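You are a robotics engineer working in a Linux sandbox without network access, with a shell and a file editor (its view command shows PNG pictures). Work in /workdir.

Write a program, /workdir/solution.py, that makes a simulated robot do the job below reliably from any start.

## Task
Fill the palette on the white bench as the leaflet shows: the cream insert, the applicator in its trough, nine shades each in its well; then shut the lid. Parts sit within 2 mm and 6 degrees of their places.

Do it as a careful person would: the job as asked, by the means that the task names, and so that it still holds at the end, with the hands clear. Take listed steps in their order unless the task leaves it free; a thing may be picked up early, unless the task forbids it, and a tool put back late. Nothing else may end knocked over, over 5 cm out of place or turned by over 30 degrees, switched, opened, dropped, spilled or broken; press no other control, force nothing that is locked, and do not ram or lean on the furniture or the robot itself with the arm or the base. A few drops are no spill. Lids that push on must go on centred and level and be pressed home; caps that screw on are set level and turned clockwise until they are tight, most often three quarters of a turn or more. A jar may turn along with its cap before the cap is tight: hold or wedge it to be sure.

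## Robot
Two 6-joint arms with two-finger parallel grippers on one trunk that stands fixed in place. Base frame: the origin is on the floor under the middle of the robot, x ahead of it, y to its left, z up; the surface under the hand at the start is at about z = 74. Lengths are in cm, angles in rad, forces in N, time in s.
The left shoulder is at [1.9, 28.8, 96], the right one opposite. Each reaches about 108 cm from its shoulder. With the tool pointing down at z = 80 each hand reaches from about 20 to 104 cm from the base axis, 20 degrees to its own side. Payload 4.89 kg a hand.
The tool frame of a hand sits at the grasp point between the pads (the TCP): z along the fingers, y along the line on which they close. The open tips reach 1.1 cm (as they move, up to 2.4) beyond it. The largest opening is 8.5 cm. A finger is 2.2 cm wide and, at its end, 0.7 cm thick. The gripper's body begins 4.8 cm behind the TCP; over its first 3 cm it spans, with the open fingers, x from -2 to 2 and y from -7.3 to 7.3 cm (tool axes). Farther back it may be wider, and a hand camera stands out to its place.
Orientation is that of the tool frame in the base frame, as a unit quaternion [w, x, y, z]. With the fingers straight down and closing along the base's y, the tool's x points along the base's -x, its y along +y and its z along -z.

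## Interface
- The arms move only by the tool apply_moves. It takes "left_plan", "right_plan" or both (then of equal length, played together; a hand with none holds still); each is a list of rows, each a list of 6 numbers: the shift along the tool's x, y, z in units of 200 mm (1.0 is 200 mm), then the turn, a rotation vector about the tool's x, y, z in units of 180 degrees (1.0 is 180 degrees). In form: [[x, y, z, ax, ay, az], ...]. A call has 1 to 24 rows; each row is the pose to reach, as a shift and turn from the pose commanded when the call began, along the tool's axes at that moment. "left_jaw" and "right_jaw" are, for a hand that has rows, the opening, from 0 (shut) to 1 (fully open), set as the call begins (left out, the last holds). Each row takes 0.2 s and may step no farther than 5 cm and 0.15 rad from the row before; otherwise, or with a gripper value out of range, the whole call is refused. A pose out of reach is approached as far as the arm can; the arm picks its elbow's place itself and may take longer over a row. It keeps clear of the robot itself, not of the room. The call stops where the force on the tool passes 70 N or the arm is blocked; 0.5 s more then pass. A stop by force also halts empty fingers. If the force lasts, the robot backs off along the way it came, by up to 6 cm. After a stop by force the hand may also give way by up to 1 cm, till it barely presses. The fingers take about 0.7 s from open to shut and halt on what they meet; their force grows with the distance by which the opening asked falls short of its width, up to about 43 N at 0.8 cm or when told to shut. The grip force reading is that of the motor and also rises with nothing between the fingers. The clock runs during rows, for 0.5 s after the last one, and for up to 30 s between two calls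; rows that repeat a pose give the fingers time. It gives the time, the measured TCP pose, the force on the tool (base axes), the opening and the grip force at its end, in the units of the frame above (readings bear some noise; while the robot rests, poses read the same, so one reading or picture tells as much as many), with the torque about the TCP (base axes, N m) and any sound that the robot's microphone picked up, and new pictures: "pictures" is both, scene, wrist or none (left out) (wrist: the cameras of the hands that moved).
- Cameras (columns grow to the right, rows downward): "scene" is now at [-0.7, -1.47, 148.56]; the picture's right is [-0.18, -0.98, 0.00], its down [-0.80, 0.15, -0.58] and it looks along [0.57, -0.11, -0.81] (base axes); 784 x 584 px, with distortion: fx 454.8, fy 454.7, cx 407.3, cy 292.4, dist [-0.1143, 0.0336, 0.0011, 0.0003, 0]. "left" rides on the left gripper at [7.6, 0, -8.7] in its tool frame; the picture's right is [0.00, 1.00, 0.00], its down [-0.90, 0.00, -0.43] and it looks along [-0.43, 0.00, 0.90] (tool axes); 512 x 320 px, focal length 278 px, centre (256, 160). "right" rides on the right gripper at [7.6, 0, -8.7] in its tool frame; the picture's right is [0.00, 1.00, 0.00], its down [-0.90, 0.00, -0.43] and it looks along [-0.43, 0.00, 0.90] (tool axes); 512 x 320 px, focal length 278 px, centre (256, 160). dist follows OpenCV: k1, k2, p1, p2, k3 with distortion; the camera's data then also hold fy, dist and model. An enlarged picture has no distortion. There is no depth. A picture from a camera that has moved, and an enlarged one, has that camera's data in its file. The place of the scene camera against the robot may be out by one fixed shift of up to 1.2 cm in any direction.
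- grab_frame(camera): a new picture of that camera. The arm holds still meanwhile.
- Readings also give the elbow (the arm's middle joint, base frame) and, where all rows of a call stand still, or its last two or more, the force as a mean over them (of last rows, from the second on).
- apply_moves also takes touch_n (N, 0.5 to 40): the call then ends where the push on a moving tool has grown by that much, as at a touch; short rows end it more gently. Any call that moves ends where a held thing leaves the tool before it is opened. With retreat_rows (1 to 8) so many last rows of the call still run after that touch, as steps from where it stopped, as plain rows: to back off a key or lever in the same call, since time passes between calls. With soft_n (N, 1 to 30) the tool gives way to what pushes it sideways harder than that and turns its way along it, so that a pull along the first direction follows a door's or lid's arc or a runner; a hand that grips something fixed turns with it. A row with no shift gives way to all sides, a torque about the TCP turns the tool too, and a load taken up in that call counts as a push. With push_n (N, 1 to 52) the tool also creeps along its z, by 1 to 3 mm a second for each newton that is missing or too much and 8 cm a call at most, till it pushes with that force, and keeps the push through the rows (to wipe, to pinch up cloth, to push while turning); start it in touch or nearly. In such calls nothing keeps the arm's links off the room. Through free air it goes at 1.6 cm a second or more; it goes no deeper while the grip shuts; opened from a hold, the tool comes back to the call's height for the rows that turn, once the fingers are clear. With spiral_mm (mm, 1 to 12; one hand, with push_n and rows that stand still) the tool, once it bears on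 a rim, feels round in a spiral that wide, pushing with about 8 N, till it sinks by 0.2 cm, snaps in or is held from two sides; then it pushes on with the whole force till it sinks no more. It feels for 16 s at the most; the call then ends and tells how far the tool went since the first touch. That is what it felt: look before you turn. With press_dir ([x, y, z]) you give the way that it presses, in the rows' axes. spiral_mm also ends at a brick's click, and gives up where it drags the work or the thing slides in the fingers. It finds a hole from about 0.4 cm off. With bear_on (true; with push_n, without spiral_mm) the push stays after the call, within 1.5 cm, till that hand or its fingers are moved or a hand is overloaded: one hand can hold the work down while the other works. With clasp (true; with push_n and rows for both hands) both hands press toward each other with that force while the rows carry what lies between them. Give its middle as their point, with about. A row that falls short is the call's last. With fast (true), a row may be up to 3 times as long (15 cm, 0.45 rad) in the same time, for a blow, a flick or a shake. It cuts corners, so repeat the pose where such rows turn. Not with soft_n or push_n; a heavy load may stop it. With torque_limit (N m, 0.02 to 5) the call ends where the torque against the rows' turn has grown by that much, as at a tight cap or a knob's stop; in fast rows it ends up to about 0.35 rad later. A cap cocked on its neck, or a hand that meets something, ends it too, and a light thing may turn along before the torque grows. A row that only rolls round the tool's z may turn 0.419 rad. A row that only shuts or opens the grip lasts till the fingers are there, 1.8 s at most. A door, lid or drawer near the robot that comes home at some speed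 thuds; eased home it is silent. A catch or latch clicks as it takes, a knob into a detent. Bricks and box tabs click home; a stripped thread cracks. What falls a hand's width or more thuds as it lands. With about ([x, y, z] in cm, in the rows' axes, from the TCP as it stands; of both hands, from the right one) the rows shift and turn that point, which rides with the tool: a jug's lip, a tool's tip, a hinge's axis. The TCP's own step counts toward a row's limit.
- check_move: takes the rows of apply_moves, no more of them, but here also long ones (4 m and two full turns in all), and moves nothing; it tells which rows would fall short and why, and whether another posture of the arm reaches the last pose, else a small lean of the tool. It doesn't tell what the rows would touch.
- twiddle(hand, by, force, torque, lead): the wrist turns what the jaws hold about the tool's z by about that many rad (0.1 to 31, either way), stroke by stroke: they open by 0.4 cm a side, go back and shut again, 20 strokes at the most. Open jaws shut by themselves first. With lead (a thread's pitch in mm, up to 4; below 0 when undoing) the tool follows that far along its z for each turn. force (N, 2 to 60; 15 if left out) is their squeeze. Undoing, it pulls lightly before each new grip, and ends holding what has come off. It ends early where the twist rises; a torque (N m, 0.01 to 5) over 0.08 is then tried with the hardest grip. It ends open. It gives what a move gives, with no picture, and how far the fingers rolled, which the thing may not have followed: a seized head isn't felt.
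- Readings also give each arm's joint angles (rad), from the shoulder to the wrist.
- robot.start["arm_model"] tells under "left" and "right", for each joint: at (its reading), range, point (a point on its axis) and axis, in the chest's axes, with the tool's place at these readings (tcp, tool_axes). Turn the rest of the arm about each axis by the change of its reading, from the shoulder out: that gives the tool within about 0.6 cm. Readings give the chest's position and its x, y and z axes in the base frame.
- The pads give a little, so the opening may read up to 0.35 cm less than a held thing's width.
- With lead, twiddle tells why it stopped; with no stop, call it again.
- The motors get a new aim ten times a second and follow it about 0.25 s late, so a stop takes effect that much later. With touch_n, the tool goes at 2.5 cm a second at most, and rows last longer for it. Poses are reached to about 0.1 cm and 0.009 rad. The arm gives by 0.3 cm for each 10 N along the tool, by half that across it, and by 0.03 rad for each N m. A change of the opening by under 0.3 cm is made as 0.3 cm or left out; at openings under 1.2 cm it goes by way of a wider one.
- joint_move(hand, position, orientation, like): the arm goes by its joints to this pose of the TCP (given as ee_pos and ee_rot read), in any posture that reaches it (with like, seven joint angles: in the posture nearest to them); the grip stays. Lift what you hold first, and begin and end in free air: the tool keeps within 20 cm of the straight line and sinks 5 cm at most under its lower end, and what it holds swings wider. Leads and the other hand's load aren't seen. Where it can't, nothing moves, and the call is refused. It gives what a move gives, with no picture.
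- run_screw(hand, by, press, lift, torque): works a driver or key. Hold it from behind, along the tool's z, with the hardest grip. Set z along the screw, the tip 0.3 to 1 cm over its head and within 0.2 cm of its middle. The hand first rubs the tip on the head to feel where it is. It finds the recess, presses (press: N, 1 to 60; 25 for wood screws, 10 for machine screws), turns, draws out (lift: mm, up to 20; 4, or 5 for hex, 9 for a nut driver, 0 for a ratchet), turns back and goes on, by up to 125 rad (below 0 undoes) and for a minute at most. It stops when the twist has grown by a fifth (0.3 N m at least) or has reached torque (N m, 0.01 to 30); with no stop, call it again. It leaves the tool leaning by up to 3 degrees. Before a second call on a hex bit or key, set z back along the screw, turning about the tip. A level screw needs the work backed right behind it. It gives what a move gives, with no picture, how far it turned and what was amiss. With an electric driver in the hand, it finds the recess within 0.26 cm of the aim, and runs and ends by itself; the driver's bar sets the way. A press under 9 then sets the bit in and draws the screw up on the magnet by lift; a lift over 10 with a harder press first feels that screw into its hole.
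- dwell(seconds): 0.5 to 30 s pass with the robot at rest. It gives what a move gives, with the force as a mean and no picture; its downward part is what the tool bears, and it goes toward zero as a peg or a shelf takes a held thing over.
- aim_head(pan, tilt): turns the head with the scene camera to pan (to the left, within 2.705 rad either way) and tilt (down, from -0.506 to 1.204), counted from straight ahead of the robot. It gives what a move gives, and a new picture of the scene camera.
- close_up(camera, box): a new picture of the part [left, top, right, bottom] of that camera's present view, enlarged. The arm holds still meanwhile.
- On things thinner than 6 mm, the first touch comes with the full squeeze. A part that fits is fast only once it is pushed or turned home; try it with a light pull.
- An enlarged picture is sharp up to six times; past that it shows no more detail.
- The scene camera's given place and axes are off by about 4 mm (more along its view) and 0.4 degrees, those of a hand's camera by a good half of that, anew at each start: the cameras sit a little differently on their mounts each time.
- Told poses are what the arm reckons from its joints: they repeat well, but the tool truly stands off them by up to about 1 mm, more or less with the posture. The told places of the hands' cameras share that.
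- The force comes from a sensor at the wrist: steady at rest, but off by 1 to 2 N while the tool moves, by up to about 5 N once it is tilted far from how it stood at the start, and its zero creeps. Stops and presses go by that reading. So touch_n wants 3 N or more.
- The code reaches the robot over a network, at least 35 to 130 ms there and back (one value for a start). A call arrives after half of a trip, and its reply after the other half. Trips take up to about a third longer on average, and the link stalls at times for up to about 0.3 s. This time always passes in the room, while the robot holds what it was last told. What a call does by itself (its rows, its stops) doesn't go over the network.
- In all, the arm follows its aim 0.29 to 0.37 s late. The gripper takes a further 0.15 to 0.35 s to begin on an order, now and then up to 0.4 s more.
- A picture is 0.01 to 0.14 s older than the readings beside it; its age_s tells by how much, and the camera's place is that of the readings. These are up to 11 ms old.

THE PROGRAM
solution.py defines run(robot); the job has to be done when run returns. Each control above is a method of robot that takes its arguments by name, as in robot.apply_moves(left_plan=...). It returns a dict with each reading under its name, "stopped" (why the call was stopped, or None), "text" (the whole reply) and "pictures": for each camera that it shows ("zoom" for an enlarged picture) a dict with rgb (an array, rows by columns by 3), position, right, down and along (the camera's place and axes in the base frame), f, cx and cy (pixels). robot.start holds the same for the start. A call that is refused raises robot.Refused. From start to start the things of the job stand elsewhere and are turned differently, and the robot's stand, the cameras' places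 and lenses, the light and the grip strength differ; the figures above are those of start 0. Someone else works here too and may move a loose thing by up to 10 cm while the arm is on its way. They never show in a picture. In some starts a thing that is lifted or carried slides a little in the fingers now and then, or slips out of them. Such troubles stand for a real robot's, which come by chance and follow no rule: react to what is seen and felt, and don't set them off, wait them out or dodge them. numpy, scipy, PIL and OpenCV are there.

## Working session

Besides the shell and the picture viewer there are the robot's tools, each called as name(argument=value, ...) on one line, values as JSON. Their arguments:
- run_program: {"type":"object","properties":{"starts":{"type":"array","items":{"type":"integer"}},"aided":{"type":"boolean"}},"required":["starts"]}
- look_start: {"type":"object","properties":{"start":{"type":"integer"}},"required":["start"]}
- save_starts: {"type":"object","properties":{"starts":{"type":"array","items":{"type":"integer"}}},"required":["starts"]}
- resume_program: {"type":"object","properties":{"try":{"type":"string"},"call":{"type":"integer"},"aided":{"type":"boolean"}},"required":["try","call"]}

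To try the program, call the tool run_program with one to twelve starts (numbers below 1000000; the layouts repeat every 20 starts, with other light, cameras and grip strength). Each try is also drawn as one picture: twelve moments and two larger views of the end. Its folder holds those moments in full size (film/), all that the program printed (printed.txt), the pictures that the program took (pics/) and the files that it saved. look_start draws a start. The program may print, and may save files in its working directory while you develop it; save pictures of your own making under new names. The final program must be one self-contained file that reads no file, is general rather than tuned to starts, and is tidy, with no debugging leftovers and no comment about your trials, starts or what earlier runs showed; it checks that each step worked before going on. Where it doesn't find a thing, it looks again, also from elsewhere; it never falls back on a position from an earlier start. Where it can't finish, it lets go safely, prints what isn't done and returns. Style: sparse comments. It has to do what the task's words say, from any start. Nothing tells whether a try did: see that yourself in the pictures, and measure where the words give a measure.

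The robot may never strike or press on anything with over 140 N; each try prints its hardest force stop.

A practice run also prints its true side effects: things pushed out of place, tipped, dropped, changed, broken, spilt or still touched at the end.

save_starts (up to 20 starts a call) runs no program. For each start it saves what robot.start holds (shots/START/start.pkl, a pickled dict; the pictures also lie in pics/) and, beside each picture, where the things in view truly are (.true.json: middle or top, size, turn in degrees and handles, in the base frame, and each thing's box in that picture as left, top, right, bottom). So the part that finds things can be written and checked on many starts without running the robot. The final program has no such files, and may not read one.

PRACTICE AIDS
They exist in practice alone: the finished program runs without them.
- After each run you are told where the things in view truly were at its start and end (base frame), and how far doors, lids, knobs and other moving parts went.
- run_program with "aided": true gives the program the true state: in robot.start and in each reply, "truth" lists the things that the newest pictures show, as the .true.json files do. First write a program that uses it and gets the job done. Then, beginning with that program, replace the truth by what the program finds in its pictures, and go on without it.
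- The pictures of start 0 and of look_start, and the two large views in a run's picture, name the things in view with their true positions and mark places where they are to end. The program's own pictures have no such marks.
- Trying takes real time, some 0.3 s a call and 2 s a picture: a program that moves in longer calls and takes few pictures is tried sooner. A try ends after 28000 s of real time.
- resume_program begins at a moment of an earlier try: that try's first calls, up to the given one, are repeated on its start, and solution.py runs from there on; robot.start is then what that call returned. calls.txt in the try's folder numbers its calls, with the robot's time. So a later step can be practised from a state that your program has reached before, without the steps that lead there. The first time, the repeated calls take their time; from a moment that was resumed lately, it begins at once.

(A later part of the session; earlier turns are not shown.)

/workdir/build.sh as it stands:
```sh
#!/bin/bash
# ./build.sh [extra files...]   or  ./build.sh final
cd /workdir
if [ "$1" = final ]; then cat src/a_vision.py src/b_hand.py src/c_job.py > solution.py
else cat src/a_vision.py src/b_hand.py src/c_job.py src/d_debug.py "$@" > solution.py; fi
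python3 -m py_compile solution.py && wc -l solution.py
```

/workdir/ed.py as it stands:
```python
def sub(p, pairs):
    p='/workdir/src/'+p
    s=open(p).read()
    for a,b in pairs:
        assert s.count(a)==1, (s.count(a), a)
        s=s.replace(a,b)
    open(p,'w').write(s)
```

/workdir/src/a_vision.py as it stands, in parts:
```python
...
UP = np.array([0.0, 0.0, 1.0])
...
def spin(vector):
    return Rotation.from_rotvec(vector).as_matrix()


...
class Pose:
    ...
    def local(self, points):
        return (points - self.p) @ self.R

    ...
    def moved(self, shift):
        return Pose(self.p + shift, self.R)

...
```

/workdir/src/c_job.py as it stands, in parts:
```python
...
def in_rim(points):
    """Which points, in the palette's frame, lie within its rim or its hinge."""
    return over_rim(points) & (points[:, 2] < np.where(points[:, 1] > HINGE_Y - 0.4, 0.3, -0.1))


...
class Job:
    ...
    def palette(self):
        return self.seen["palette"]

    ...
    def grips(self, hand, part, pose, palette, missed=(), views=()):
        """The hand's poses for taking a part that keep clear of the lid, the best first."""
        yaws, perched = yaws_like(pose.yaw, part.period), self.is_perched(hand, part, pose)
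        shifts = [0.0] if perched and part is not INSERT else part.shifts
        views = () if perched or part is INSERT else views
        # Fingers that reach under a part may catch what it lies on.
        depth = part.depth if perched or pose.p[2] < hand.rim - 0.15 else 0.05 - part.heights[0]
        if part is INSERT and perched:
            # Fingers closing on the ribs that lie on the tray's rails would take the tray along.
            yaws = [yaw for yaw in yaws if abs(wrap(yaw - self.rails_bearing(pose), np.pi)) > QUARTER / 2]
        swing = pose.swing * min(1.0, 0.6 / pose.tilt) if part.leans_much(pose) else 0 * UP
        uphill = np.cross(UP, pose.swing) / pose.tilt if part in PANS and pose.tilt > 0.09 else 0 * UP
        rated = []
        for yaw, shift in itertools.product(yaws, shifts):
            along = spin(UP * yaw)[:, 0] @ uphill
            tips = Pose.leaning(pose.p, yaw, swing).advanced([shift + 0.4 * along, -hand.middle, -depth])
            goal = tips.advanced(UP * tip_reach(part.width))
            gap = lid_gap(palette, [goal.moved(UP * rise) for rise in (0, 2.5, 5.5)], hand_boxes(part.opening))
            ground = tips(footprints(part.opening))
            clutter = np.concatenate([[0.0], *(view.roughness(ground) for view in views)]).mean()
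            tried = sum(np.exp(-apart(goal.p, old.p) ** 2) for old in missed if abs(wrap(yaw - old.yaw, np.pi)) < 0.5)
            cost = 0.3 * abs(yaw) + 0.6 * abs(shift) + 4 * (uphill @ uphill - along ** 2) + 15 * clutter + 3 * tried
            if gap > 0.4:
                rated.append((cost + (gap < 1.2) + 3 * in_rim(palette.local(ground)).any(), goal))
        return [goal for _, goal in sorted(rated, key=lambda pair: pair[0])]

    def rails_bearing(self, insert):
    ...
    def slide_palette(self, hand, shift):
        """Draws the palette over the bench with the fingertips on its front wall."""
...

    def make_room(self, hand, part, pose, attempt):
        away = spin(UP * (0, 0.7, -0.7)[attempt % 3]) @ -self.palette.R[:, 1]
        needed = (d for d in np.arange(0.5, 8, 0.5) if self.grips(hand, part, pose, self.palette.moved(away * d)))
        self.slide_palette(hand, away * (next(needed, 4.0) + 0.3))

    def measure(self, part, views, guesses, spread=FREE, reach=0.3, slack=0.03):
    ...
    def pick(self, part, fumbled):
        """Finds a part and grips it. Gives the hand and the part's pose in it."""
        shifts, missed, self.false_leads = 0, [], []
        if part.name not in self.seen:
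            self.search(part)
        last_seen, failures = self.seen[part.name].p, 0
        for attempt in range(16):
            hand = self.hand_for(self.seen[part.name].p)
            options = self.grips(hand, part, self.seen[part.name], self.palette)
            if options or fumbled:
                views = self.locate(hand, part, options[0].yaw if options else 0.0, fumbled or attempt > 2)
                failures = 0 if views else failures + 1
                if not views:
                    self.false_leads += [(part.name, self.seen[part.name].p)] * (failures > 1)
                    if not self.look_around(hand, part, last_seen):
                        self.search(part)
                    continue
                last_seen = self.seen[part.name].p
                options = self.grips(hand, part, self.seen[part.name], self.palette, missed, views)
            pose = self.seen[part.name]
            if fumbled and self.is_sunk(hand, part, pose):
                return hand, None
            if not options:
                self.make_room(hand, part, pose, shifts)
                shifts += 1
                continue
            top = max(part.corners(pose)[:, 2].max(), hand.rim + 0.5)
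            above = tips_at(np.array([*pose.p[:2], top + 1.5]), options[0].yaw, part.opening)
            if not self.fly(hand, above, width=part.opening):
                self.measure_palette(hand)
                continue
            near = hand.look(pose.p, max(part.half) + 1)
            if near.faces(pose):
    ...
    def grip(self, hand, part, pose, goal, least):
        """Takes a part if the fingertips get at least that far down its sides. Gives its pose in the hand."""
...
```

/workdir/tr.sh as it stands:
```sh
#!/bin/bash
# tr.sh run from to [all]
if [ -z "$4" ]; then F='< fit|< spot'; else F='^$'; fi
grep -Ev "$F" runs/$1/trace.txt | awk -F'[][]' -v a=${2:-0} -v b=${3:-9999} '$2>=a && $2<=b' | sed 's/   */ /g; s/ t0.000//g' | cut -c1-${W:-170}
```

View /tmp/v.png

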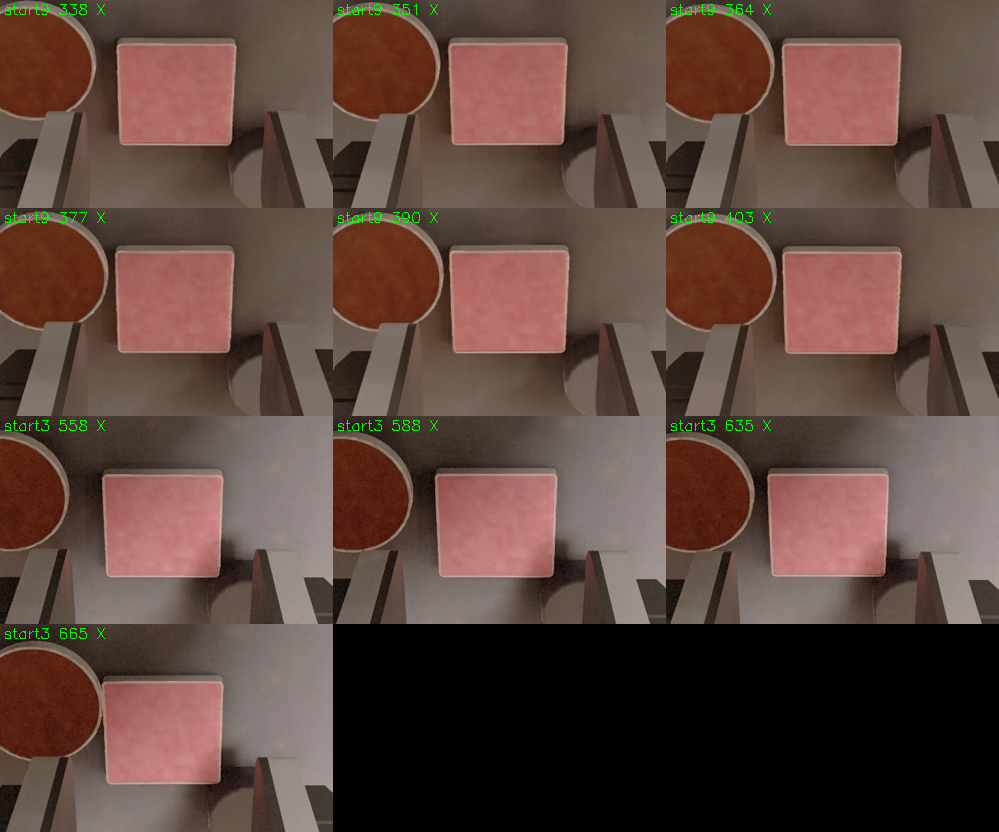

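```bash
cd /workdir && W=190 ./tr.sh 032_start3 335 560 | grep -Ev 'measure pink|< locate|feel_to|settle' | head -90
```

```text
[339] > lies_there pink <81.60 15.40 75.00 y82.5>
[345] < lies_there -> True
[345] < look_around -> True
[345] > locate left pink -0.13 False
[353] > look_around left pink [80.9 16. 75.4]
[362] < look_around -> False
[362] > search pink
[362] > survey (pink) 0.00
[367] > lies_there pink <83.20 17.50 75.40 y0.0>
[373] < lies_there -> False
[373] < survey -> False
[373] > sweep pink
[398] < sweep -> True
[398] < search -> None
[399] > make_room left pink <54.90 20.80 75.00 y7.5> 0
[401] < measure_palette left -> V137
[404] < touch_front left 0.00 -> 75.19
[410] < measure_palette left -> V138
[410] < make_room -> None
[410] > locate left pink -1.44 True
[420] < on_perch left pink V142 <54.79 21.11 75.67 y8.7 t0.008> -> <54.83 21.09 75.64 y8.7>
[423] jaw 2.20 -> 2.56 19.00 lift 0.40 <54.83 21.11 77.34 y-81.2 t0.003>
[423] < grip left pink <54.83 21.09 75.64 y8.7> <54.81 21.08 77.33 y-81.3> 0.24 -> <0.03 0.02 -1.70 y-0.0 t0.003>
[424] < route left <47.80 -0.60 78.98 y-18.7> arr -> (<47.97 22.01 78.98 y-18.7> <42.37 5.43 78.98 y-18.7> <47.80 -0.60 78.98 y-18.7>)
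[427] DROP pink 2/19 at [52.1 21.3 74.6] tilt 0 pal [-6.4 23.2] hand <51.37 21.59 78.99 y-49.9 t0.002>
[427] < put_in left pink <0.03 0.02 -1.70 y-0.0 t0.003> -> None
[427] > locate left pink -0.87 True
[434] > make_room left pink <52.10 21.34 74.74 y40.3 t0.003> 0
[436] < measure_palette left -> V146
[439] < touch_front left 0.00 -> 75.21
[445] < measure_palette left -> V147
[445] < make_room -> None
[445] > locate left pink 0.00 True
[451] > make_room left pink <52.10 21.34 74.76 y40.3 t0.006> 1
[453] < measure_palette left -> V151
[456] < touch_front left 0.00 -> 75.22
[462] < measure_palette left -> V152
[462] < make_room -> None
[462] > locate left pink 0.00 True
[468] > make_room left pink <52.11 21.34 74.74 y40.3 t0.007> 2
[470] < measure_palette left -> V156
[473] < touch_front left 0.00 -> 75.20
[479] < measure_palette left -> V157
[479] < make_room -> None
[479] > locate left pink 0.00 True
[485] > make_room left pink <52.09 21.33 74.77 y40.3 t0.003> 3
[487] < measure_palette left -> V161
[490] < touch_front left 0.00 -> 75.21
[496] < measure_palette left -> V162
[496] < make_room -> None
[496] > locate left pink 0.00 True
[502] > make_room left pink <52.11 21.34 74.76 y40.4 t0.006> 4
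[504] < measure_palette left -> V166
[507] < touch_front left 0.00 -> 75.20
[513] < measure_palette left -> V167
[513] < make_room -> None
[513] > locate left pink 0.00 True
[519] > make_room left pink <52.09 21.35 74.76 y40.2 t0.006> 5
[521] < measure_palette left -> V171
[524] < touch_front left 0.00 -> 75.21
[530] < measure_palette left -> V172
[530] < make_room -> None
[530] > locate left pink 0.00 True
[536] > make_room left pink <52.11 21.34 74.73 y40.3 t0.006> 6
[538] < measure_palette left -> V176
[541] < touch_front left 0.00 -> 75.19
[547] < measure_palette left -> V177
[547] < make_room -> None
[547] > locate left pink -0.87 True
[556] < on_perch left pink V181 <52.09 21.35 74.76 y40.3 t0.008> -> <52.09 21.35 74.76 y40.3 t0.008>
[558] < grip left pink <52.09 21.35 74.76 y40.3 t0.008> <51.69 21.79 76.45 y-49.7> 0.24 -> None
[558] > locate left pink -0.87 True
```

```bash
cd /workdir && W=190 ./tr.sh 032_start3 395 550 all | grep -E 'make_room|measure_palette|fit .*y-1[0-9]\.' | cut -c1-150 | grep -E '> make|< fit' | awk '{print}' | head -40
```

```text
[399] > make_room left pink <54.90 20.80 75.00 y7.5> 0
[401] < fit (V137) <50.28 -0.56 75.19 y-12.0> (0.30 0.30 0.03 0.00 0.00 0.05) 0.50 -> (<50.25 -0.62 75.18 y-11.9> 1.00)
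[410] < fit (V138) <50.75 -2.66 75.19 y-20.0> (0.30 0.30 0.03 0.00 0.00 0.05) 0.50 -> (<50.71 -2.67 75.20 y-18.7 t0.001> 1.00)
[434] > make_room left pink <52.10 21.34 74.74 y40.3 t0.003> 0
[436] < fit (V146) <50.71 -2.67 75.19 y-20.0> (0.30 0.30 0.03 0.00 0.00 0.05) 0.50 -> (<50.74 -2.66 75.20 y-18.8 t0.001> 1.00)
[445] < fit (V147) <50.45 -2.94 75.19 y-16.0> (0.30 0.30 0.03 0.00 0.00 0.05) 0.50 -> (<50.48 -3.01 75.20 y-17.1> 1.00)
[451] > make_room left pink <52.10 21.34 74.76 y40.3 t0.006> 1
[453] < fit (V151) <50.48 -3.01 75.19 y-16.0> (0.30 0.30 0.03 0.00 0.00 0.05) 0.50 -> (<50.43 -3.03 75.20 y-17.2 t0.001> 1.00)
[462] < fit (V152) <50.36 -3.09 75.19 y-16.0> (0.30 0.30 0.03 0.00 0.00 0.05) 0.50 -> (<50.41 -3.16 75.21 y-16.9 t0.001> 1.00)
[468] > make_room left pink <52.11 21.34 74.74 y40.3 t0.007> 2
[470] < fit (V156) <50.41 -3.16 75.19 y-16.0> (0.30 0.30 0.03 0.00 0.00 0.05) 0.50 -> (<50.38 -3.19 75.18 y-16.9> 1.00)
[479] < fit (V157) <50.15 -3.04 75.19 y-16.0> (0.30 0.30 0.03 0.00 0.00 0.05) 0.50 -> (<50.24 -3.27 75.20 y-16.1 t0.001> 1.00)
[485] > make_room left pink <52.09 21.33 74.77 y40.3 t0.003> 3
[487] < fit (V161) <50.24 -3.27 75.19 y-16.0> (0.30 0.30 0.03 0.00 0.00 0.05) 0.50 -> (<50.28 -3.30 75.18 y-16.2> 1.00)
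[496] < fit (V162) <50.06 -3.22 75.19 y-16.0> (0.30 0.30 0.03 0.00 0.00 0.05) 0.50 -> (<50.19 -3.39 75.20 y-15.5 t0.001> 1.00)
[502] > make_room left pink <52.11 21.34 74.76 y40.4 t0.006> 4
[504] < fit (V166) <50.19 -3.39 75.19 y-16.0> (0.30 0.30 0.03 0.00 0.00 0.05) 0.50 -> (<50.16 -3.38 75.21 y-15.5 t0.001> 1.00)
[513] < fit (V167) <50.21 -3.25 75.19 y-16.0> (0.30 0.30 0.03 0.00 0.00 0.05) 0.50 -> (<50.16 -3.47 75.21 y-15.3 t0.001> 1.00)
[519] > make_room left pink <52.09 21.35 74.76 y40.2 t0.006> 5
[521] < fit (V171) <50.16 -3.47 75.19 y-16.0> (0.30 0.30 0.03 0.00 0.00 0.05) 0.50 -> (<50.19 -3.51 75.19 y-15.4> 1.00)
[530] < fit (V172) <50.11 -3.39 75.19 y-16.0> (0.30 0.30 0.03 0.00 0.00 0.05) 0.50 -> (<50.11 -3.50 75.20 y-15.3> 1.00)
[536] > make_room left pink <52.11 21.34 74.73 y40.3 t0.006> 6
[538] < fit (V176) <50.11 -3.50 75.19 y-16.0> (0.30 0.30 0.03 0.00 0.00 0.05) 0.50 -> (<50.11 -3.53 75.17 y-15.3 t0.001> 1.00)
[547] < fit (V177) <50.19 -3.44 75.19 y-16.0> (0.30 0.30 0.03 0.00 0.00 0.05) 0.50 -> (<50.07 -3.61 75.21 y-14.8 t0.001> 1.00)
```

```bash
cd /workdir && cat > t.py <<'EOF'
from ed import sub
sub('c_job.py', [
("""            if gap > 0.4:
                rated.append((cost + (gap < 1.2) + 3 * in_rim(palette.local(ground)).any(), goal))
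        return [goal for _, goal in sorted(rated, key=lambda pair: pair[0])]
""",
"""            rated.append((cost + (gap < 1.2) + 3 * in_rim(palette.local(ground)).any(), gap, goal))
        rated.sort(key=lambda grip: grip[0])
        return [goal for cost, gap, goal in rated if gap > 0.4 and cost < rated[0][0] + 3.5]
"""),
("""    def make_room(self, hand, part, pose, attempt):
        away = spin(UP * (0, 0.7, -0.7)[attempt % 3]) @ -self.palette.R[:, 1]
        needed = (d for d in np.arange(0.5, 8, 0.5) if self.grips(hand, part, pose, self.palette.moved(away * d)))
        self.slide_palette(hand, away * (next(needed, 4.0) + 0.3))
""",
"""    def make_room(self, hand, has_room, attempt):
        \"\"\"Draws the palette away from its lid's side, to where `has_room` is true of it.\"\"\"
        away = spin(UP * (0, 1.0, -1.0)[attempt % 3]) @ -self.palette.R[:, 1]
        needed = (d for d in np.arange(1, 8, 0.5) if has_room(self.palette.moved(away * d)))
        self.slide_palette(hand, away * (next(needed, 4.0) + 0.3))
"""),
("""            options = self.grips(hand, part, self.seen[part.name], self.palette)
            if options or fumbled:
""","""            options, views = self.grips(hand, part, self.seen[part.name], self.palette), []
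            if options or fumbled:
"""),
("""                self.make_room(hand, part, pose, shifts)
""","""                self.make_room(hand, lambda palette: self.grips(hand, part, pose, palette, missed, views), shifts)
"""),
])
EOF
python3 t.py && ./build.sh
```

```text
1547 solution.py
```

run_program(starts=[100,101,102,103,104,105,106,107,108,109], aided=true)

```text
start 100: the program ran to its end; ended at 1160 s after 655 calls; force stops 0; side effects: none; picture: runs/033_start100/film.png
truly, at the start (base frame, cm): papaya palette middle [48.0, -8.4, 74.6], turned -127.0 degrees; nine well insert middle [59.8, -35.2, 75.4], turned -90.0 degrees; square ivory matte pan middle [42.1, 27.3, 75.5], turned -85.0 degrees; round peach metallic pan middle [50.4, -35.1, 75.5], turned -90.0 degrees; square lemon shimmer pan middle [44.5, -28.3, 75.5], turned -90.0 degrees; square pink metallic pan middle [49.2, 14.2, 75.5], turned -85.0 degrees; round coral red matte pan middle [42.7, 20.5, 75.5], turned -85.0 degrees; square marigold satin pan middle [44.4, -41.9, 75.5], turned -90.0 degrees; square lilac matte pan middle [48.1, 27.8, 75.5], turned -85.0 degrees; round berry glitter pan middle [50.5, -28.3, 75.5], turned -90.0 degrees; round cocoa satin pan middle [43.2, 13.8, 75.5], turned -85.0 degrees; sponge applicator middle [58.3, 21.8, 75.6], turned -175.0 degrees; square fern shimmer pan middle [48.7, 21.0, 75.5], turned -85.0 degrees; left eyeshadow tray middle [52.2, 21.3, 74.8], turned -85.0 degrees; square lagoon matte pan middle [50.4, -41.9, 75.5], turned -90.0 degrees; papaya palette lid middle [58.4, -16.1, 79.7], turned to 140.0 degrees (shut 0.0, open 140.0)
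truly, at the end (base frame, cm): papaya palette middle [48.1, -8.2, 74.6], turned -126.0 degrees; nine well insert middle [48.9, -8.8, 74.9], turned 144.0 degrees; square ivory matte pan middle [53.6, -8.1, 74.9], turned -126.0 degrees; round peach metallic pan middle [51.6, -10.9, 74.9], turned -125.0 degrees; square lemon shimmer pan middle [49.6, -13.5, 74.9], turned -126.0 degrees; square pink metallic pan middle [50.8, -6.1, 74.9], turned -126.0 degrees; round coral red matte pan middle [48.9, -8.8, 74.9], turned -125.0 degrees; square marigold satin pan middle [46.8, -11.6, 74.9], turned -126.0 degrees; square lilac matte pan middle [48.2, -4.0, 74.9], turned -126.0 degrees; round berry glitter pan middle [46.1, -6.8, 74.9], turned -126.0 degrees; round cocoa satin pan middle [44.2, -9.5, 74.9], turned -122.0 degrees; sponge applicator middle [43.4, -5.0, 74.7], turned -36.0 degrees; square lagoon matte pan middle [50.4, -41.9, 75.5], turned -90.0 degrees; right eyeshadow tray middle [54.0, -35.2, 74.6], turned -90.0 degrees; round cobalt metallic pan middle [44.4, -35.1, 75.5], turned -90.0 degrees
truly, parts that move: papaya palette lid turns from 0 (shut) to 140 (open) degrees: 140 at the start, -0 to 140 on the way, -0 at the end

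start 101: the program ran to its end; ended at 1437 s after 803 calls; force stops 0; side effects: none; picture: runs/033_start101/film.png
truly, at the start (base frame, cm): papaya palette middle [42.5, -9.0, 74.6], turned -174.0 degrees; nine well insert middle [56.2, -34.4, 75.4], turned -86.0 degrees; square ivory matte pan middle [44.3, 30.7, 75.5], turned -95.0 degrees; round peach metallic pan middle [46.8, -35.0, 75.5], turned -86.0 degrees; square lemon shimmer pan middle [40.4, -28.6, 75.5], turned -86.0 degrees; square pink metallic pan middle [49.2, 16.7, 75.5], turned -95.0 degrees; round coral red matte pan middle [43.8, 23.9, 75.5], turned -95.0 degrees; square marigold satin pan middle [41.3, -42.2, 75.5], turned -86.0 degrees; square lilac matte pan middle [50.3, 30.2, 75.5], turned -95.0 degrees; round berry glitter pan middle [46.4, -28.2, 75.5], turned -86.0 degrees; round cocoa satin pan middle [43.2, 17.2, 75.5], turned -95.0 degrees; sponge applicator middle [59.4, 22.7, 75.6], turned 175.0 degrees; square lagoon matte pan middle [47.2, -41.8, 75.5], turned -86.0 degrees; right eyeshadow tray middle [50.4, -34.7, 74.6], turned -86.0 degrees; leaflet middle [81.2, -17.5, 87.3], turned -98.0 degrees; round cobalt metallic pan middle [40.8, -35.4, 75.5], turned -86.0 degrees
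truly, at the end (base frame, cm): papaya palette middle [42.2, -4.6, 74.6], turned -173.0 degrees; nine well insert middle [42.3, -5.6, 74.9], turned -173.0 degrees; square ivory matte pan middle [46.1, -8.5, 74.9], turned -83.0 degrees; round peach metallic pan middle [42.6, -8.9, 74.9], turned -140.0 degrees; square lemon shimmer pan middle [39.2, -9.3, 74.9], turned -174.0 degrees; square pink metallic pan middle [45.7, -5.2, 74.9], turned -84.0 degrees; round coral red matte pan middle [42.3, -5.6, 74.9], turned -84.0 degrees; square marigold satin pan middle [38.9, -6.0, 74.9], turned -84.0 degrees; square lilac matte pan middle [45.3, -2.0, 75.1], turned 93.0 degrees; round berry glitter pan middle [46.4, -28.2, 75.5], turned -86.0 degrees; round cocoa satin pan middle [43.3, 17.2, 75.5], turned -95.0 degrees; sponge applicator middle [41.6, 1.1, 74.7], turned 95.0 degrees; square lagoon matte pan middle [47.2, -41.8, 75.5], turned -86.0 degrees; right eyeshadow tray middle [50.4, -34.7, 74.6], turned -86.0 degrees; round cobalt metallic pan middle [40.8, -35.4, 75.5], turned -86.0 degrees; square fern shimmer pan middle [49.9, 23.5, 75.5], turned -95.0 degrees
truly, parts that move: papaya palette lid turns from 0 (shut) to 140 (open) degrees: 140 at the start, 140 to 140 on the way, 140 at the end
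Stopped: the lilac can't be picked up. Not done: lilac, berry, cocoa, lid.

start 102: the program ran to its end; ended at 834 s after 461 calls; force stops 0; side effects: none; picture: runs/033_start102/film.png
truly, at the start (base frame, cm): papaya palette middle [70.0, -5.7, 74.6], turned -154.0 degrees; nine well insert middle [73.2, -32.1, 75.4], turned -83.0 degrees; square ivory matte pan middle [56.4, 29.0, 75.5], turned -83.0 degrees; round peach metallic pan middle [63.8, -33.3, 75.5], turned -83.0 degrees; square lemon shimmer pan middle [57.0, -27.3, 75.5], turned -83.0 degrees; square pink metallic pan middle [64.1, 16.2, 75.5], turned -83.0 degrees; round coral red matte pan middle [57.3, 22.2, 75.5], turned -83.0 degrees; square marigold satin pan middle [58.7, -40.8, 75.5], turned -83.0 degrees; square lilac matte pan middle [62.4, 29.7, 75.5], turned -83.0 degrees; round berry glitter pan middle [63.0, -26.5, 75.5], turned -83.0 degrees; round cocoa satin pan middle [58.1, 15.5, 75.5], turned -83.0 degrees; sponge applicator middle [72.8, 24.1, 75.6], turned -173.0 degrees; square fern shimmer pan middle [63.2, 23.0, 75.5], turned -83.0 degrees; left eyeshadow tray middle [66.8, 23.4, 74.8], turned -83.0 degrees; square lagoon matte pan middle [64.7, -40.0, 75.5], turned -83.0 degrees; round cobalt metallic pan middle [57.9, -34.0, 75.5], turned -83.0 degrees
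truly, at the end (base frame, cm): papaya palette middle [70.0, -5.6, 74.6], turned -154.0 degrees; nine well insert middle [70.4, -6.5, 74.9], turned -155.0 degrees; square ivory matte pan middle [74.9, -8.2, 74.9], turned -66.0 degrees; round peach metallic pan middle [71.8, -9.6, 74.9], turned -58.0 degrees; square lemon shimmer pan middle [68.8, -11.0, 74.9], turned -65.0 degrees; square pink metallic pan middle [73.4, -5.1, 74.9], turned -64.0 degrees; round coral red matte pan middle [70.4, -6.6, 74.9], turned -58.0 degrees; square marigold satin pan middle [67.3, -7.9, 74.9], turned -65.0 degrees; square lilac matte pan middle [72.0, -2.0, 74.9], turned -65.0 degrees; round berry glitter pan middle [69.0, -3.5, 74.9], turned -60.0 degrees; round cocoa satin pan middle [65.9, -5.0, 74.9], turned -60.0 degrees; sponge applicator middle [67.5, -0.4, 74.7], turned -65.0 degrees; square lagoon matte pan middle [64.7, -40.0, 75.5], turned -83.0 degrees; round cobalt metallic pan middle [57.9, -34.0, 75.5], turned -83.0 degrees; right eyeshadow tray middle [67.4, -32.8, 74.6], turned -83.0 degrees
truly, parts that move: papaya palette lid turns from 0 (shut) to 140 (open) degrees: 140 at the start, -0 to 140 on the way, -0 at the end

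start 103: the program ran to its end; ended at 1096 s after 601 calls; force stops 0; side effects: none; picture: runs/033_start103/film.png
truly, at the start (base frame, cm): papaya palette middle [50.3, -0.7, 74.6], turned -12.0 degrees; nine well insert middle [59.7, -25.4, 75.4], turned -91.0 degrees; square ivory matte pan middle [46.8, 33.6, 75.5], turned -81.0 degrees; round peach metallic pan middle [50.3, -25.3, 75.5], turned -91.0 degrees; square lemon shimmer pan middle [44.4, -18.4, 75.5], turned -91.0 degrees; square pink metallic pan middle [54.7, 21.1, 75.5], turned -81.0 degrees; round coral red matte pan middle [47.8, 26.9, 75.5], turned -81.0 degrees; square marigold satin pan middle [44.3, -32.0, 75.5], turned -91.0 degrees; square lilac matte pan middle [52.7, 34.5, 75.5], turned -81.0 degrees; round berry glitter pan middle [50.4, -18.5, 75.5], turned -91.0 degrees; round cocoa satin pan middle [48.8, 20.2, 75.5], turned -81.0 degrees; sponge applicator middle [63.3, 29.2, 75.6], turned -171.0 degrees; right eyeshadow tray middle [53.9, -25.3, 74.6], turned -91.0 degrees; square lagoon matte pan middle [50.3, -32.1, 75.5], turned -91.0 degrees; round cobalt metallic pan middle [44.3, -25.2, 75.5], turned -91.0 degrees; papaya palette lid middle [52.9, 12.0, 79.7], turned to 140.0 degrees (shut 0.0, open 140.0)
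truly, at the end (base frame, cm): papaya palette middle [49.7, -3.9, 74.6], turned -8.0 degrees; nine well insert middle [49.9, -2.9, 74.9], turned 172.0 degrees; square ivory matte pan middle [47.0, 0.9, 74.9], turned -98.0 degrees; round peach metallic pan middle [50.3, 0.5, 74.9], turned -97.0 degrees; square lemon shimmer pan middle [53.7, 0.0, 74.9], turned -98.0 degrees; square pink metallic pan middle [46.5, -2.4, 74.9], turned -8.0 degrees; round coral red matte pan middle [49.9, -2.9, 74.9], turned -89.0 degrees; square marigold satin pan middle [53.2, -3.3, 74.9], turned -98.0 degrees; square lilac matte pan middle [46.0, -5.7, 74.9], turned -98.0 degrees; round berry glitter pan middle [49.4, -6.2, 74.9], turned -99.0 degrees; round cocoa satin pan middle [52.8, -6.6, 74.9], turned -30.0 degrees; sponge applicator middle [48.9, -9.6, 74.7], turned -96.0 degrees; square lagoon matte pan middle [50.3, -32.7, 75.5], turned -91.0 degrees; square fern shimmer pan middle [53.8, 27.8, 75.5], turned -81.0 degrees; left eyeshadow tray middle [57.4, 28.3, 74.8], turned -81.0 degrees; right eyeshadow tray middle [53.9, -26.0, 74.6], turned -90.0 degrees
truly, parts that move: papaya palette lid turns from 0 (shut) to 140 (open) degrees: 140 at the start, -0 to 140 on the way, -0 at the end

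start 104: the program ran to its end; ended at 1193 s after 657 calls; force stops 1, the hardest at 70 N; side effects: none; picture: runs/033_start104/film.png
truly, at the start (base frame, cm): papaya palette middle [47.7, -8.8, 74.6], turned -90.0 degrees; nine well insert middle [62.4, -33.0, 75.4], turned -81.0 degrees; square ivory matte pan middle [43.3, 24.1, 75.5], turned -79.0 degrees; round peach metallic pan middle [53.1, -34.5, 75.5], turned -81.0 degrees; square lemon shimmer pan middle [46.1, -28.8, 75.5], turned -81.0 degrees; square pink metallic pan middle [51.8, 11.9, 75.5], turned -79.0 degrees; round coral red matte pan middle [44.6, 17.5, 75.5], turned -79.0 degrees; square marigold satin pan middle [48.3, -42.2, 75.5], turned -81.0 degrees; square lilac matte pan middle [49.2, 25.3, 75.5], turned -79.0 degrees; round berry glitter pan middle [52.0, -27.8, 75.5], turned -81.0 degrees; round cocoa satin pan middle [45.9, 10.8, 75.5], turned -79.0 degrees; sponge applicator middle [60.0, 20.5, 75.6], turned -169.0 degrees; papaya palette lid middle [60.6, -8.9, 79.7], turned to 140.0 degrees (shut 0.0, open 140.0); left eyeshadow tray middle [54.0, 19.3, 74.8], turned -79.0 degrees; square fern shimmer pan middle [50.5, 18.6, 75.5], turned -79.0 degrees; square lagoon matte pan middle [54.2, -41.2, 75.5], turned -81.0 degrees
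truly, at the end (base frame, cm): papaya palette middle [47.8, -8.8, 74.6], turned -90.0 degrees; nine well insert middle [48.9, -8.8, 74.9], turned 1.0 degrees; square ivory matte pan middle [52.2, -5.4, 74.9], turned -90.0 degrees; round peach metallic pan middle [52.3, -8.9, 74.9], turned -72.0 degrees; square lemon shimmer pan middle [52.3, -12.2, 74.9], turned -90.0 degrees; square pink metallic pan middle [48.9, -5.3, 74.9], turned -89.0 degrees; round coral red matte pan middle [48.9, -8.8, 74.9], turned -71.0 degrees; square marigold satin pan middle [48.9, -12.2, 74.9], turned -89.0 degrees; square lilac matte pan middle [45.5, -5.4, 74.9], turned -90.0 degrees; round berry glitter pan middle [45.5, -8.8, 74.9], turned -80.0 degrees; round cocoa satin pan middle [45.5, -12.3, 74.9], turned -78.0 degrees; sponge applicator middle [42.0, -8.9, 74.7], turned 0.0 degrees; square lagoon matte pan middle [54.2, -41.2, 75.5], turned -81.0 degrees; round cobalt metallic pan middle [47.2, -35.5, 75.5], turned -81.0 degrees; right eyeshadow tray middle [56.7, -33.9, 74.6], turned -81.0 degrees
truly, parts that move: papaya palette lid turns from 0 (shut) to 140 (open) degrees: 140 at the start, -0 to 140 on the way, -0 at the end

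start 105: the program ran to its end; ended at 890 s after 472 calls; force stops 0; side effects: none; picture: runs/033_start105/film.png
truly, at the start (base frame, cm): papaya palette middle [65.7, -12.9, 74.6], turned 71.0 degrees; nine well insert middle [66.3, -40.0, 75.4], turned -99.0 degrees; square ivory matte pan middle [50.5, 22.4, 75.5], turned -95.0 degrees; round peach metallic pan middle [57.0, -38.6, 75.5], turned -99.0 degrees; square lemon shimmer pan middle [52.1, -31.0, 75.5], turned -99.0 degrees; square pink metallic pan middle [55.3, 8.3, 75.5], turned -95.0 degrees; round coral red matte pan middle [49.9, 15.6, 75.5], turned -95.0 degrees; square marigold satin pan middle [50.1, -44.4, 75.5], turned -99.0 degrees; square lilac matte pan middle [56.4, 21.9, 75.5], turned -95.0 degrees; round berry glitter pan middle [58.0, -31.9, 75.5], turned -99.0 degrees; round cocoa satin pan middle [49.4, 8.8, 75.5], turned -95.0 degrees; sponge applicator middle [65.5, 14.3, 75.6], turned 175.0 degrees; square lagoon matte pan middle [56.0, -45.3, 75.5], turned -99.0 degrees; right eyeshadow tray middle [60.6, -39.1, 74.6], turned -99.0 degrees; round cobalt metallic pan middle [51.1, -37.7, 75.5], turned -99.0 degrees; square fern shimmer pan middle [55.9, 15.1, 75.5], turned -95.0 degrees
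truly, at the end (base frame, cm): papaya palette middle [65.8, -13.0, 74.6], turned 72.0 degrees; nine well insert middle [64.8, -12.7, 74.9], turned 162.0 degrees; square ivory matte pan middle [60.6, -15.0, 74.9], turned -108.0 degrees; round peach metallic pan middle [61.5, -11.6, 74.9], turned -145.0 degrees; square lemon shimmer pan middle [62.7, -8.3, 74.9], turned -108.0 degrees; square pink metallic pan middle [63.8, -15.9, 74.9], turned -107.0 degrees; round coral red matte pan middle [64.8, -12.6, 74.9], turned -108.0 degrees; square marigold satin pan middle [65.8, -9.4, 74.9], turned -107.0 degrees; square lilac matte pan middle [67.0, -16.9, 74.9], turned -108.0 degrees; round berry glitter pan middle [68.0, -13.7, 74.9], turned -116.0 degrees; round cocoa satin pan middle [69.1, -10.5, 74.9], turned -110.0 degrees; sponge applicator middle [71.3, -14.8, 74.7], turned 162.0 degrees; square lagoon matte pan middle [56.0, -45.3, 75.5], turned -99.0 degrees; round cobalt metallic pan middle [51.1, -37.7, 75.5], turned -99.0 degrees; right eyeshadow tray middle [60.6, -39.1, 74.6], turned -99.0 degrees
truly, parts that move: papaya palette lid turns from 0 (shut) to 140 (open) degrees: 140 at the start, -0 to 140 on the way, -0 at the end

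start 106: the program ran to its end; ended at 1242 s after 683 calls; force stops 0; side effects: none; picture: runs/033_start106/film.png
truly, at the start (base frame, cm): papaya palette middle [50.5, -3.1, 74.6], turned -86.0 degrees; nine well insert middle [54.8, -32.5, 75.4], turned -85.0 degrees; square ivory matte pan middle [39.5, 29.2, 75.5], turned -89.0 degrees; round peach metallic pan middle [45.4, -33.3, 75.5], turned -85.0 degrees; square lemon shimmer pan middle [38.8, -27.1, 75.5], turned -85.0 degrees; square pink metallic pan middle [45.7, 15.7, 75.5], turned -89.0 degrees; round coral red matte pan middle [39.6, 22.4, 75.5], turned -89.0 degrees; square marigold satin pan middle [40.0, -40.6, 75.5], turned -85.0 degrees; square lilac matte pan middle [45.5, 29.3, 75.5], turned -89.0 degrees; round berry glitter pan middle [44.8, -26.6, 75.5], turned -85.0 degrees; round cocoa satin pan middle [39.7, 15.6, 75.5], turned -89.0 degrees; sponge applicator middle [55.3, 22.6, 75.6], turned -179.0 degrees; papaya palette lid middle [63.4, -2.2, 79.7], turned to 140.0 degrees (shut 0.0, open 140.0); square fern shimmer pan middle [45.6, 22.5, 75.5], turned -89.0 degrees; left eyeshadow tray middle [49.2, 22.5, 74.8], turned -89.0 degrees; square lagoon matte pan middle [46.0, -40.1, 75.5], turned -85.0 degrees
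truly, at the end (base frame, cm): papaya palette middle [50.3, -2.2, 74.6], turned -84.0 degrees; nine well insert middle [51.4, -2.0, 74.9], turned 6.0 degrees; square ivory matte pan middle [54.4, 1.7, 74.9], turned 96.0 degrees; round peach metallic pan middle [54.7, -1.8, 74.9], turned -80.0 degrees; square lemon shimmer pan middle [55.1, -5.1, 74.9], turned 7.0 degrees; square pink metallic pan middle [50.9, 1.4, 74.9], turned -84.0 degrees; round coral red matte pan middle [51.3, -2.0, 74.9], turned -84.0 degrees; square marigold satin pan middle [51.7, -5.5, 74.9], turned -84.0 degrees; square lilac matte pan middle [47.7, 1.1, 74.9], turned -85.0 degrees; round berry glitter pan middle [47.9, -2.3, 74.9], turned -83.0 degrees; round cocoa satin pan middle [48.3, -5.7, 74.9], turned -84.0 degrees; sponge applicator middle [44.6, -2.8, 74.7], turned -174.0 degrees; square lagoon matte pan middle [46.0, -40.1, 75.5], turned -85.0 degrees; right eyeshadow tray middle [49.0, -33.0, 74.6], turned -85.0 degrees; round cobalt metallic pan middle [39.4, -33.9, 75.5], turned -85.0 degrees
truly, parts that move: papaya palette lid turns from 0 (shut) to 140 (open) degrees: 140 at the start, -0 to 140 on the way, -0 at the end

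start 107: the program ran to its end; ended at 831 s after 481 calls; force stops 0; side effects: none; picture: runs/033_start107/film.png
truly, at the start (base frame, cm): papaya palette middle [58.0, -12.7, 74.6], turned 60.0 degrees; nine well insert middle [62.5, -41.8, 75.4], turned -102.0 degrees; square ivory matte pan middle [48.1, 26.9, 75.5], turned -104.0 degrees; round peach metallic pan middle [53.3, -39.8, 75.5], turned -102.0 degrees; square lemon shimmer pan middle [48.9, -31.9, 75.5], turned -102.0 degrees; square pink metallic pan middle [50.6, 12.2, 75.5], turned -104.0 degrees; round coral red matte pan middle [46.4, 20.3, 75.5], turned -104.0 degrees; square marigold satin pan middle [46.0, -45.2, 75.5], turned -102.0 degrees; square lilac matte pan middle [53.9, 25.4, 75.5], turned -104.0 degrees; round berry glitter pan middle [54.7, -33.2, 75.5], turned -102.0 degrees; round cocoa satin pan middle [44.8, 13.7, 75.5], turned -104.0 degrees; sponge applicator middle [61.7, 16.5, 75.6], turned 166.0 degrees; round cobalt metallic pan middle [47.4, -38.5, 75.5], turned -102.0 degrees; square lagoon matte pan middle [51.8, -46.4, 75.5], turned -102.0 degrees; right eyeshadow tray middle [56.8, -40.6, 74.6], turned -102.0 degrees; papaya palette lid middle [46.8, -6.2, 79.7], turned to 140.0 degrees (shut 0.0, open 140.0)
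truly, at the end (base frame, cm): papaya palette middle [58.1, -12.8, 74.6], turned 60.0 degrees; nine well insert middle [57.2, -12.2, 74.9], turned 150.0 degrees; square ivory matte pan middle [52.6, -13.5, 74.9], turned -120.0 degrees; round peach metallic pan middle [54.2, -10.5, 74.9], turned -134.0 degrees; square lemon shimmer pan middle [56.0, -7.5, 74.9], turned -120.0 degrees; square pink metallic pan middle [55.5, -15.1, 74.9], turned -121.0 degrees; round coral red matte pan middle [57.1, -12.2, 74.9], turned -137.0 degrees; square marigold satin pan middle [58.9, -9.2, 74.9], turned -120.0 degrees; square lilac matte pan middle [58.4, -16.9, 74.9], turned -118.0 degrees; round berry glitter pan middle [60.1, -14.0, 74.9], turned -134.0 degrees; round cocoa satin pan middle [61.8, -11.1, 74.9], turned -137.0 degrees; sponge applicator middle [63.0, -15.7, 74.7], turned 150.0 degrees; square lagoon matte pan middle [51.8, -46.4, 75.5], turned -102.0 degrees; round cobalt metallic pan middle [47.4, -38.5, 75.5], turned -102.0 degrees; right eyeshadow tray middle [56.8, -40.6, 74.6], turned -102.0 degrees
truly, parts that move: papaya palette lid turns from 0 (shut) to 140 (open) degrees: 140 at the start, -0 to 140 on the way, -0 at the end

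start 108: the program ran to its end; ended at 806 s after 456 calls; force stops 0; side effects: none; picture: runs/033_start108/film.png
truly, at the start (base frame, cm): papaya palette middle [67.5, 3.3, 74.6], turned -116.0 degrees; nine well insert middle [73.6, -25.1, 75.4], turned -90.0 degrees; square ivory matte pan middle [55.1, 38.5, 75.5], turned -96.0 degrees; round peach metallic pan middle [64.2, -25.1, 75.5], turned -90.0 degrees; square lemon shimmer pan middle [58.2, -18.3, 75.5], turned -90.0 degrees; square pink metallic pan middle [59.7, 24.3, 75.5], turned -96.0 degrees; round coral red matte pan middle [54.4, 31.7, 75.5], turned -96.0 degrees; square marigold satin pan middle [58.3, -31.9, 75.5], turned -90.0 degrees; square lilac matte pan middle [61.1, 37.9, 75.5], turned -96.0 degrees; round berry glitter pan middle [64.2, -18.3, 75.5], turned -90.0 degrees; round cocoa satin pan middle [53.7, 25.0, 75.5], turned -96.0 degrees; sponge applicator middle [70.0, 30.1, 75.6], turned 174.0 degrees; square lagoon matte pan middle [64.3, -31.9, 75.5], turned -90.0 degrees; round cobalt metallic pan middle [58.2, -25.1, 75.5], turned -90.0 degrees; right eyeshadow tray middle [67.8, -25.1, 74.6], turned -90.0 degrees; square fern shimmer pan middle [60.4, 31.1, 75.5], turned -96.0 degrees
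truly, at the end (base frame, cm): papaya palette middle [67.4, 3.3, 74.6], turned -116.0 degrees; nine well insert middle [68.3, 2.9, 74.9], turned 154.0 degrees; square ivory matte pan middle [72.9, 4.5, 74.9], turned -25.0 degrees; round peach metallic pan middle [71.4, 1.4, 74.9], turned -117.0 degrees; square lemon shimmer pan middle [69.9, -1.6, 74.9], turned -116.0 degrees; square pink metallic pan middle [69.8, 6.0, 74.9], turned -116.0 degrees; round coral red matte pan middle [68.3, 3.0, 74.9], turned -122.0 degrees; square marigold satin pan middle [66.7, -0.2, 74.9], turned -116.0 degrees; square lilac matte pan middle [66.8, 7.5, 74.9], turned -115.0 degrees; round berry glitter pan middle [65.2, 4.3, 74.9], turned -116.0 degrees; round cocoa satin pan middle [63.7, 1.4, 74.9], turned -121.0 degrees; sponge applicator middle [62.2, 5.9, 74.7], turned 155.0 degrees; square fern shimmer pan middle [60.4, 31.1, 75.5], turned -96.0 degrees; square lagoon matte pan middle [64.3, -32.1, 75.5], turned -90.0 degrees; left eyeshadow tray middle [64.0, 30.7, 74.8], turned -96.0 degrees; round cobalt metallic pan middle [58.2, -25.3, 75.5], turned -90.0 degrees
truly, parts that move: papaya palette lid turns from 0 (shut) to 140 (open) degrees: 140 at the start, -0 to 140 on the way, -0 at the end

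start 109: the program ran to its end; ended at 1013 s after 531 calls; force stops 0; side effects: none; picture: runs/033_start109/film.png
truly, at the start (base frame, cm): papaya palette middle [52.7, -10.1, 74.6], turned -13.0 degrees; nine well insert middle [62.1, -35.3, 75.4], turned -92.0 degrees; square ivory matte pan middle [45.5, 22.1, 75.5], turned -88.0 degrees; round peach metallic pan middle [52.7, -35.0, 75.5], turned -92.0 degrees; square lemon shimmer pan middle [46.9, -28.1, 75.5], turned -92.0 degrees; square pink metallic pan middle [52.0, 8.8, 75.5], turned -88.0 degrees; round coral red matte pan middle [45.7, 15.3, 75.5], turned -88.0 degrees; square marigold satin pan middle [46.5, -41.7, 75.5], turned -92.0 degrees; square lilac matte pan middle [51.5, 22.4, 75.5], turned -88.0 degrees; round berry glitter pan middle [52.9, -28.2, 75.5], turned -92.0 degrees; round cocoa satin pan middle [46.0, 8.5, 75.5], turned -88.0 degrees; sponge applicator middle [61.4, 15.9, 75.6], turned -178.0 degrees; papaya palette lid middle [55.5, 2.5, 79.7], turned to 140.0 degrees (shut 0.0, open 140.0); square fern shimmer pan middle [51.7, 15.6, 75.5], turned -88.0 degrees; left eyeshadow tray middle [55.3, 15.7, 74.8], turned -88.0 degrees; square lagoon matte pan middle [52.5, -41.8, 75.5], turned -92.0 degrees
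truly, at the end (base frame, cm): papaya palette middle [51.5, -13.8, 74.6], turned -9.0 degrees; nine well insert middle [51.7, -12.8, 74.9], turned 171.0 degrees; square ivory matte pan middle [48.9, -8.8, 74.9], turned -99.0 degrees; round peach metallic pan middle [52.2, -9.5, 74.9], turned -99.0 degrees; square lemon shimmer pan middle [55.7, -9.9, 74.9], turned -99.0 degrees; square pink metallic pan middle [48.4, -12.2, 74.9], turned -9.0 degrees; round coral red matte pan middle [51.7, -12.9, 74.9], turned -99.0 degrees; square marigold satin pan middle [55.2, -13.3, 74.9], turned -99.0 degrees; square lilac matte pan middle [47.8, -15.5, 74.9], turned -99.0 degrees; round berry glitter pan middle [51.1, -16.2, 74.9], turned -100.0 degrees; round cocoa satin pan middle [54.5, -16.7, 74.9], turned -81.0 degrees; sponge applicator middle [50.6, -19.5, 74.7], turned -99.0 degrees; square lagoon matte pan middle [52.6, -42.7, 75.5], turned -91.0 degrees; round cobalt metallic pan middle [46.7, -35.8, 75.5], turned -91.0 degrees; right eyeshadow tray middle [56.3, -36.0, 74.6], turned -91.0 degrees
truly, parts that move: papaya palette lid turns from 0 (shut) to 140 (open) degrees: 140 at the start, -0 to 140 on the way, -0 at the end
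```

```bash
cd /workdir && python3 sm.py 033 | sed -E 's/(G!){4,}/G!+/g'
```

```text
033_start100 l inse:g+ appl:g+ ivor:g-P-P+ OVER:+--R-+ OVER:+-++ peac:g+ lemo:g+ pink:g+ cora:g+ mari:g+ lila:g-P+ OVER:+--++-+-+++-+ berr:g+ coco:gf+ OVER:+--++-++++-+++ LID:{heard: click@641}+
      END inse 0.05 appl 0.19 ivor 0.10 peac 0.13 lemo 0.12 pink 0.15 cora 0.05 mari 0.15 lila 0.07 berr 0.10 coco 0.07 pal [48.1, -8.2] -126.0
033_start101 l inse:g+ appl:g+ ivor:g+ peac:g+ lemo:Dg+ OVER:++++-+ pink:g+ cora:g+ mari:g+ lila:g?ASllAlAlSlASWl{right hand out of reach, approached as@506}llAllASWl{right hand out of reach, approached as@601}{right hand out of reach, approached as@603}llAllAlASWl{right hand out of reach, approached as@734}{right hand out of reach, approached as@736}llAl
      END inse 0.05 appl 0.10 ivor 0.10 peac 0.18 lemo 0.21 pink 0.03 cora 0.05 mari 0.08 lila 0.15 z+0.2 berr 26.32 z+0.6 coco 20.44 z+0.6 pal [42.2, -4.6] -173.0
033_start102 l inse:g+ appl:g+ ivor:g+ peac:g+ lemo:g+ pink:g+ cora:g+ mari:g+ lila:g+ berr:g+ coco:g+ OVER:++++-+-+++-+++ LID:{heard: click@447}+
      END inse 0.07 appl 0.03 ivor 0.10 peac 0.12 lemo 0.09 pink 0.12 cora 0.07 mari 0.14 lila 0.06 berr 0.02 coco 0.06 pal [70.0, -5.6] -154.0
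033_start103 lll inse:g+ appl:g+ ivor:g+ peac:g+ lemo:g+ pink:DDg+ OVER:++++-++ cora:g+ mari:g-P+ OVER:++++++++ lila:g+ berr:g+ coco:DDDg+ OVER:+++++-+++-+++ LID:{heard: click@587}+
      END inse 0.07 appl 0.01 ivor 0.09 peac 0.02 lemo 0.04 pink 0.02 cora 0.07 mari 0.04 lila 0.05 berr 0.04 coco 0.12 pal [49.7, -3.9] -8.0
033_start104 l inse:g+ appl:g+ ivor:g-P-Pf-Pf-P+ OVER:++--P-P+ OVER:+++ peac:g+ lemo:g+ pink:g+ cora:g+ mari:g{stopped in row 1 (right hand): the for@462}-P-P+ OVER:++++++++ lila:g+ berr:g+ coco:g+ OVER:+++++++++++ LID:{heard: click@643}+
      END inse 0.05 appl 0.07 ivor 0.04 peac 0.15 lemo 0.04 pink 0.12 cora 0.05 mari 0.02 lila 0.08 berr 0.05 coco 0.08 pal [47.8, -8.8] -90.0
033_start105 l inse:g+ appl:g+ ivor:g+ peac:G!g+ lemo:g+ pink:g+ cora:g+ mari:g+ lila:g+ berr:g+ coco:g+ OVER:+++++-+++-+++ LID:{heard: click@457}+
      END inse 0.02 appl 0.04 ivor 0.16 peac 0.07 lemo 0.12 pink 0.05 cora 0.08 mari 0.07 lila 0.06 berr 0.04 coco 0.02 pal [65.8, -13.0] 72.0
033_start106 l inse:g+ appl:g+ ivor:g-P+ OVER:+++ peac:g+ lemo:g-P-P-P-P-P-g+ OVER:+++++ pink:g+ cora:g+ mari:g+ lila:g+ berr:g+ coco:gf+ OVER:++++++++-+++ LID:{heard: click@669}+
      END inse 0.11 appl 0.02 ivor 0.06 peac 0.07 lemo 0.02 pink 0.14 cora 0.10 mari 0.03 lila 0.19 berr 0.16 coco 0.13 pal [50.3, -2.2] -84.0
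033_start107  inse:g+ appl:g(z+0.09@86)+ ivor:g+ peac:g+ lemo:g+ pink:g+ cora:g+ mari:g+ lila:g+ berr:g+ coco:g+ OVER:++++-+++-+-+++ LID:{heard: click@467}+
      END inse 0.08 appl 0.08 ivor 0.06 peac 0.09 lemo 0.14 pink 0.12 cora 0.12 mari 0.13 lila 0.04 berr 0.04 coco 0.08 pal [58.1, -12.8] 60.0
033_start108 l inse:g+ appl:g+ ivor:g+ peac:gg+ OVER:++++ lemo:g+ pink:g+ cora:g+ mari:g+ lila:gf+ berr:g+ coco:g+ OVER:+++++++-++++ LID:{heard: click@442}+
      END inse 0.07 appl 0.09 ivor 0.10 peac 0.05 lemo 0.11 pink 0.11 cora 0.17 mari 0.15 lila 0.12 berr 0.09 coco 0.16 pal [67.4, 3.3] -116.0
033_start109  inse:g+ appl:g(z+0.13@80)-R+ OVER:++ ivor:g+ peac:g+ lemo:g-P+ OVER:++++-+ pink:Dg+ OVER:++++-++ cora:g+ mari:g+ lila:gf+ berr:g+ coco:Dg+ OVER:++++-+++-+-+++ LID:{heard: click@517}+
      END inse 0.05 appl 0.02 ivor 0.10 peac 0.10 lemo 0.15 pink 0.10 cora 0.14 mari 0.18 lila 0.09 berr 0.09 coco 0.05 pal [51.5, -13.8] -9.0
```

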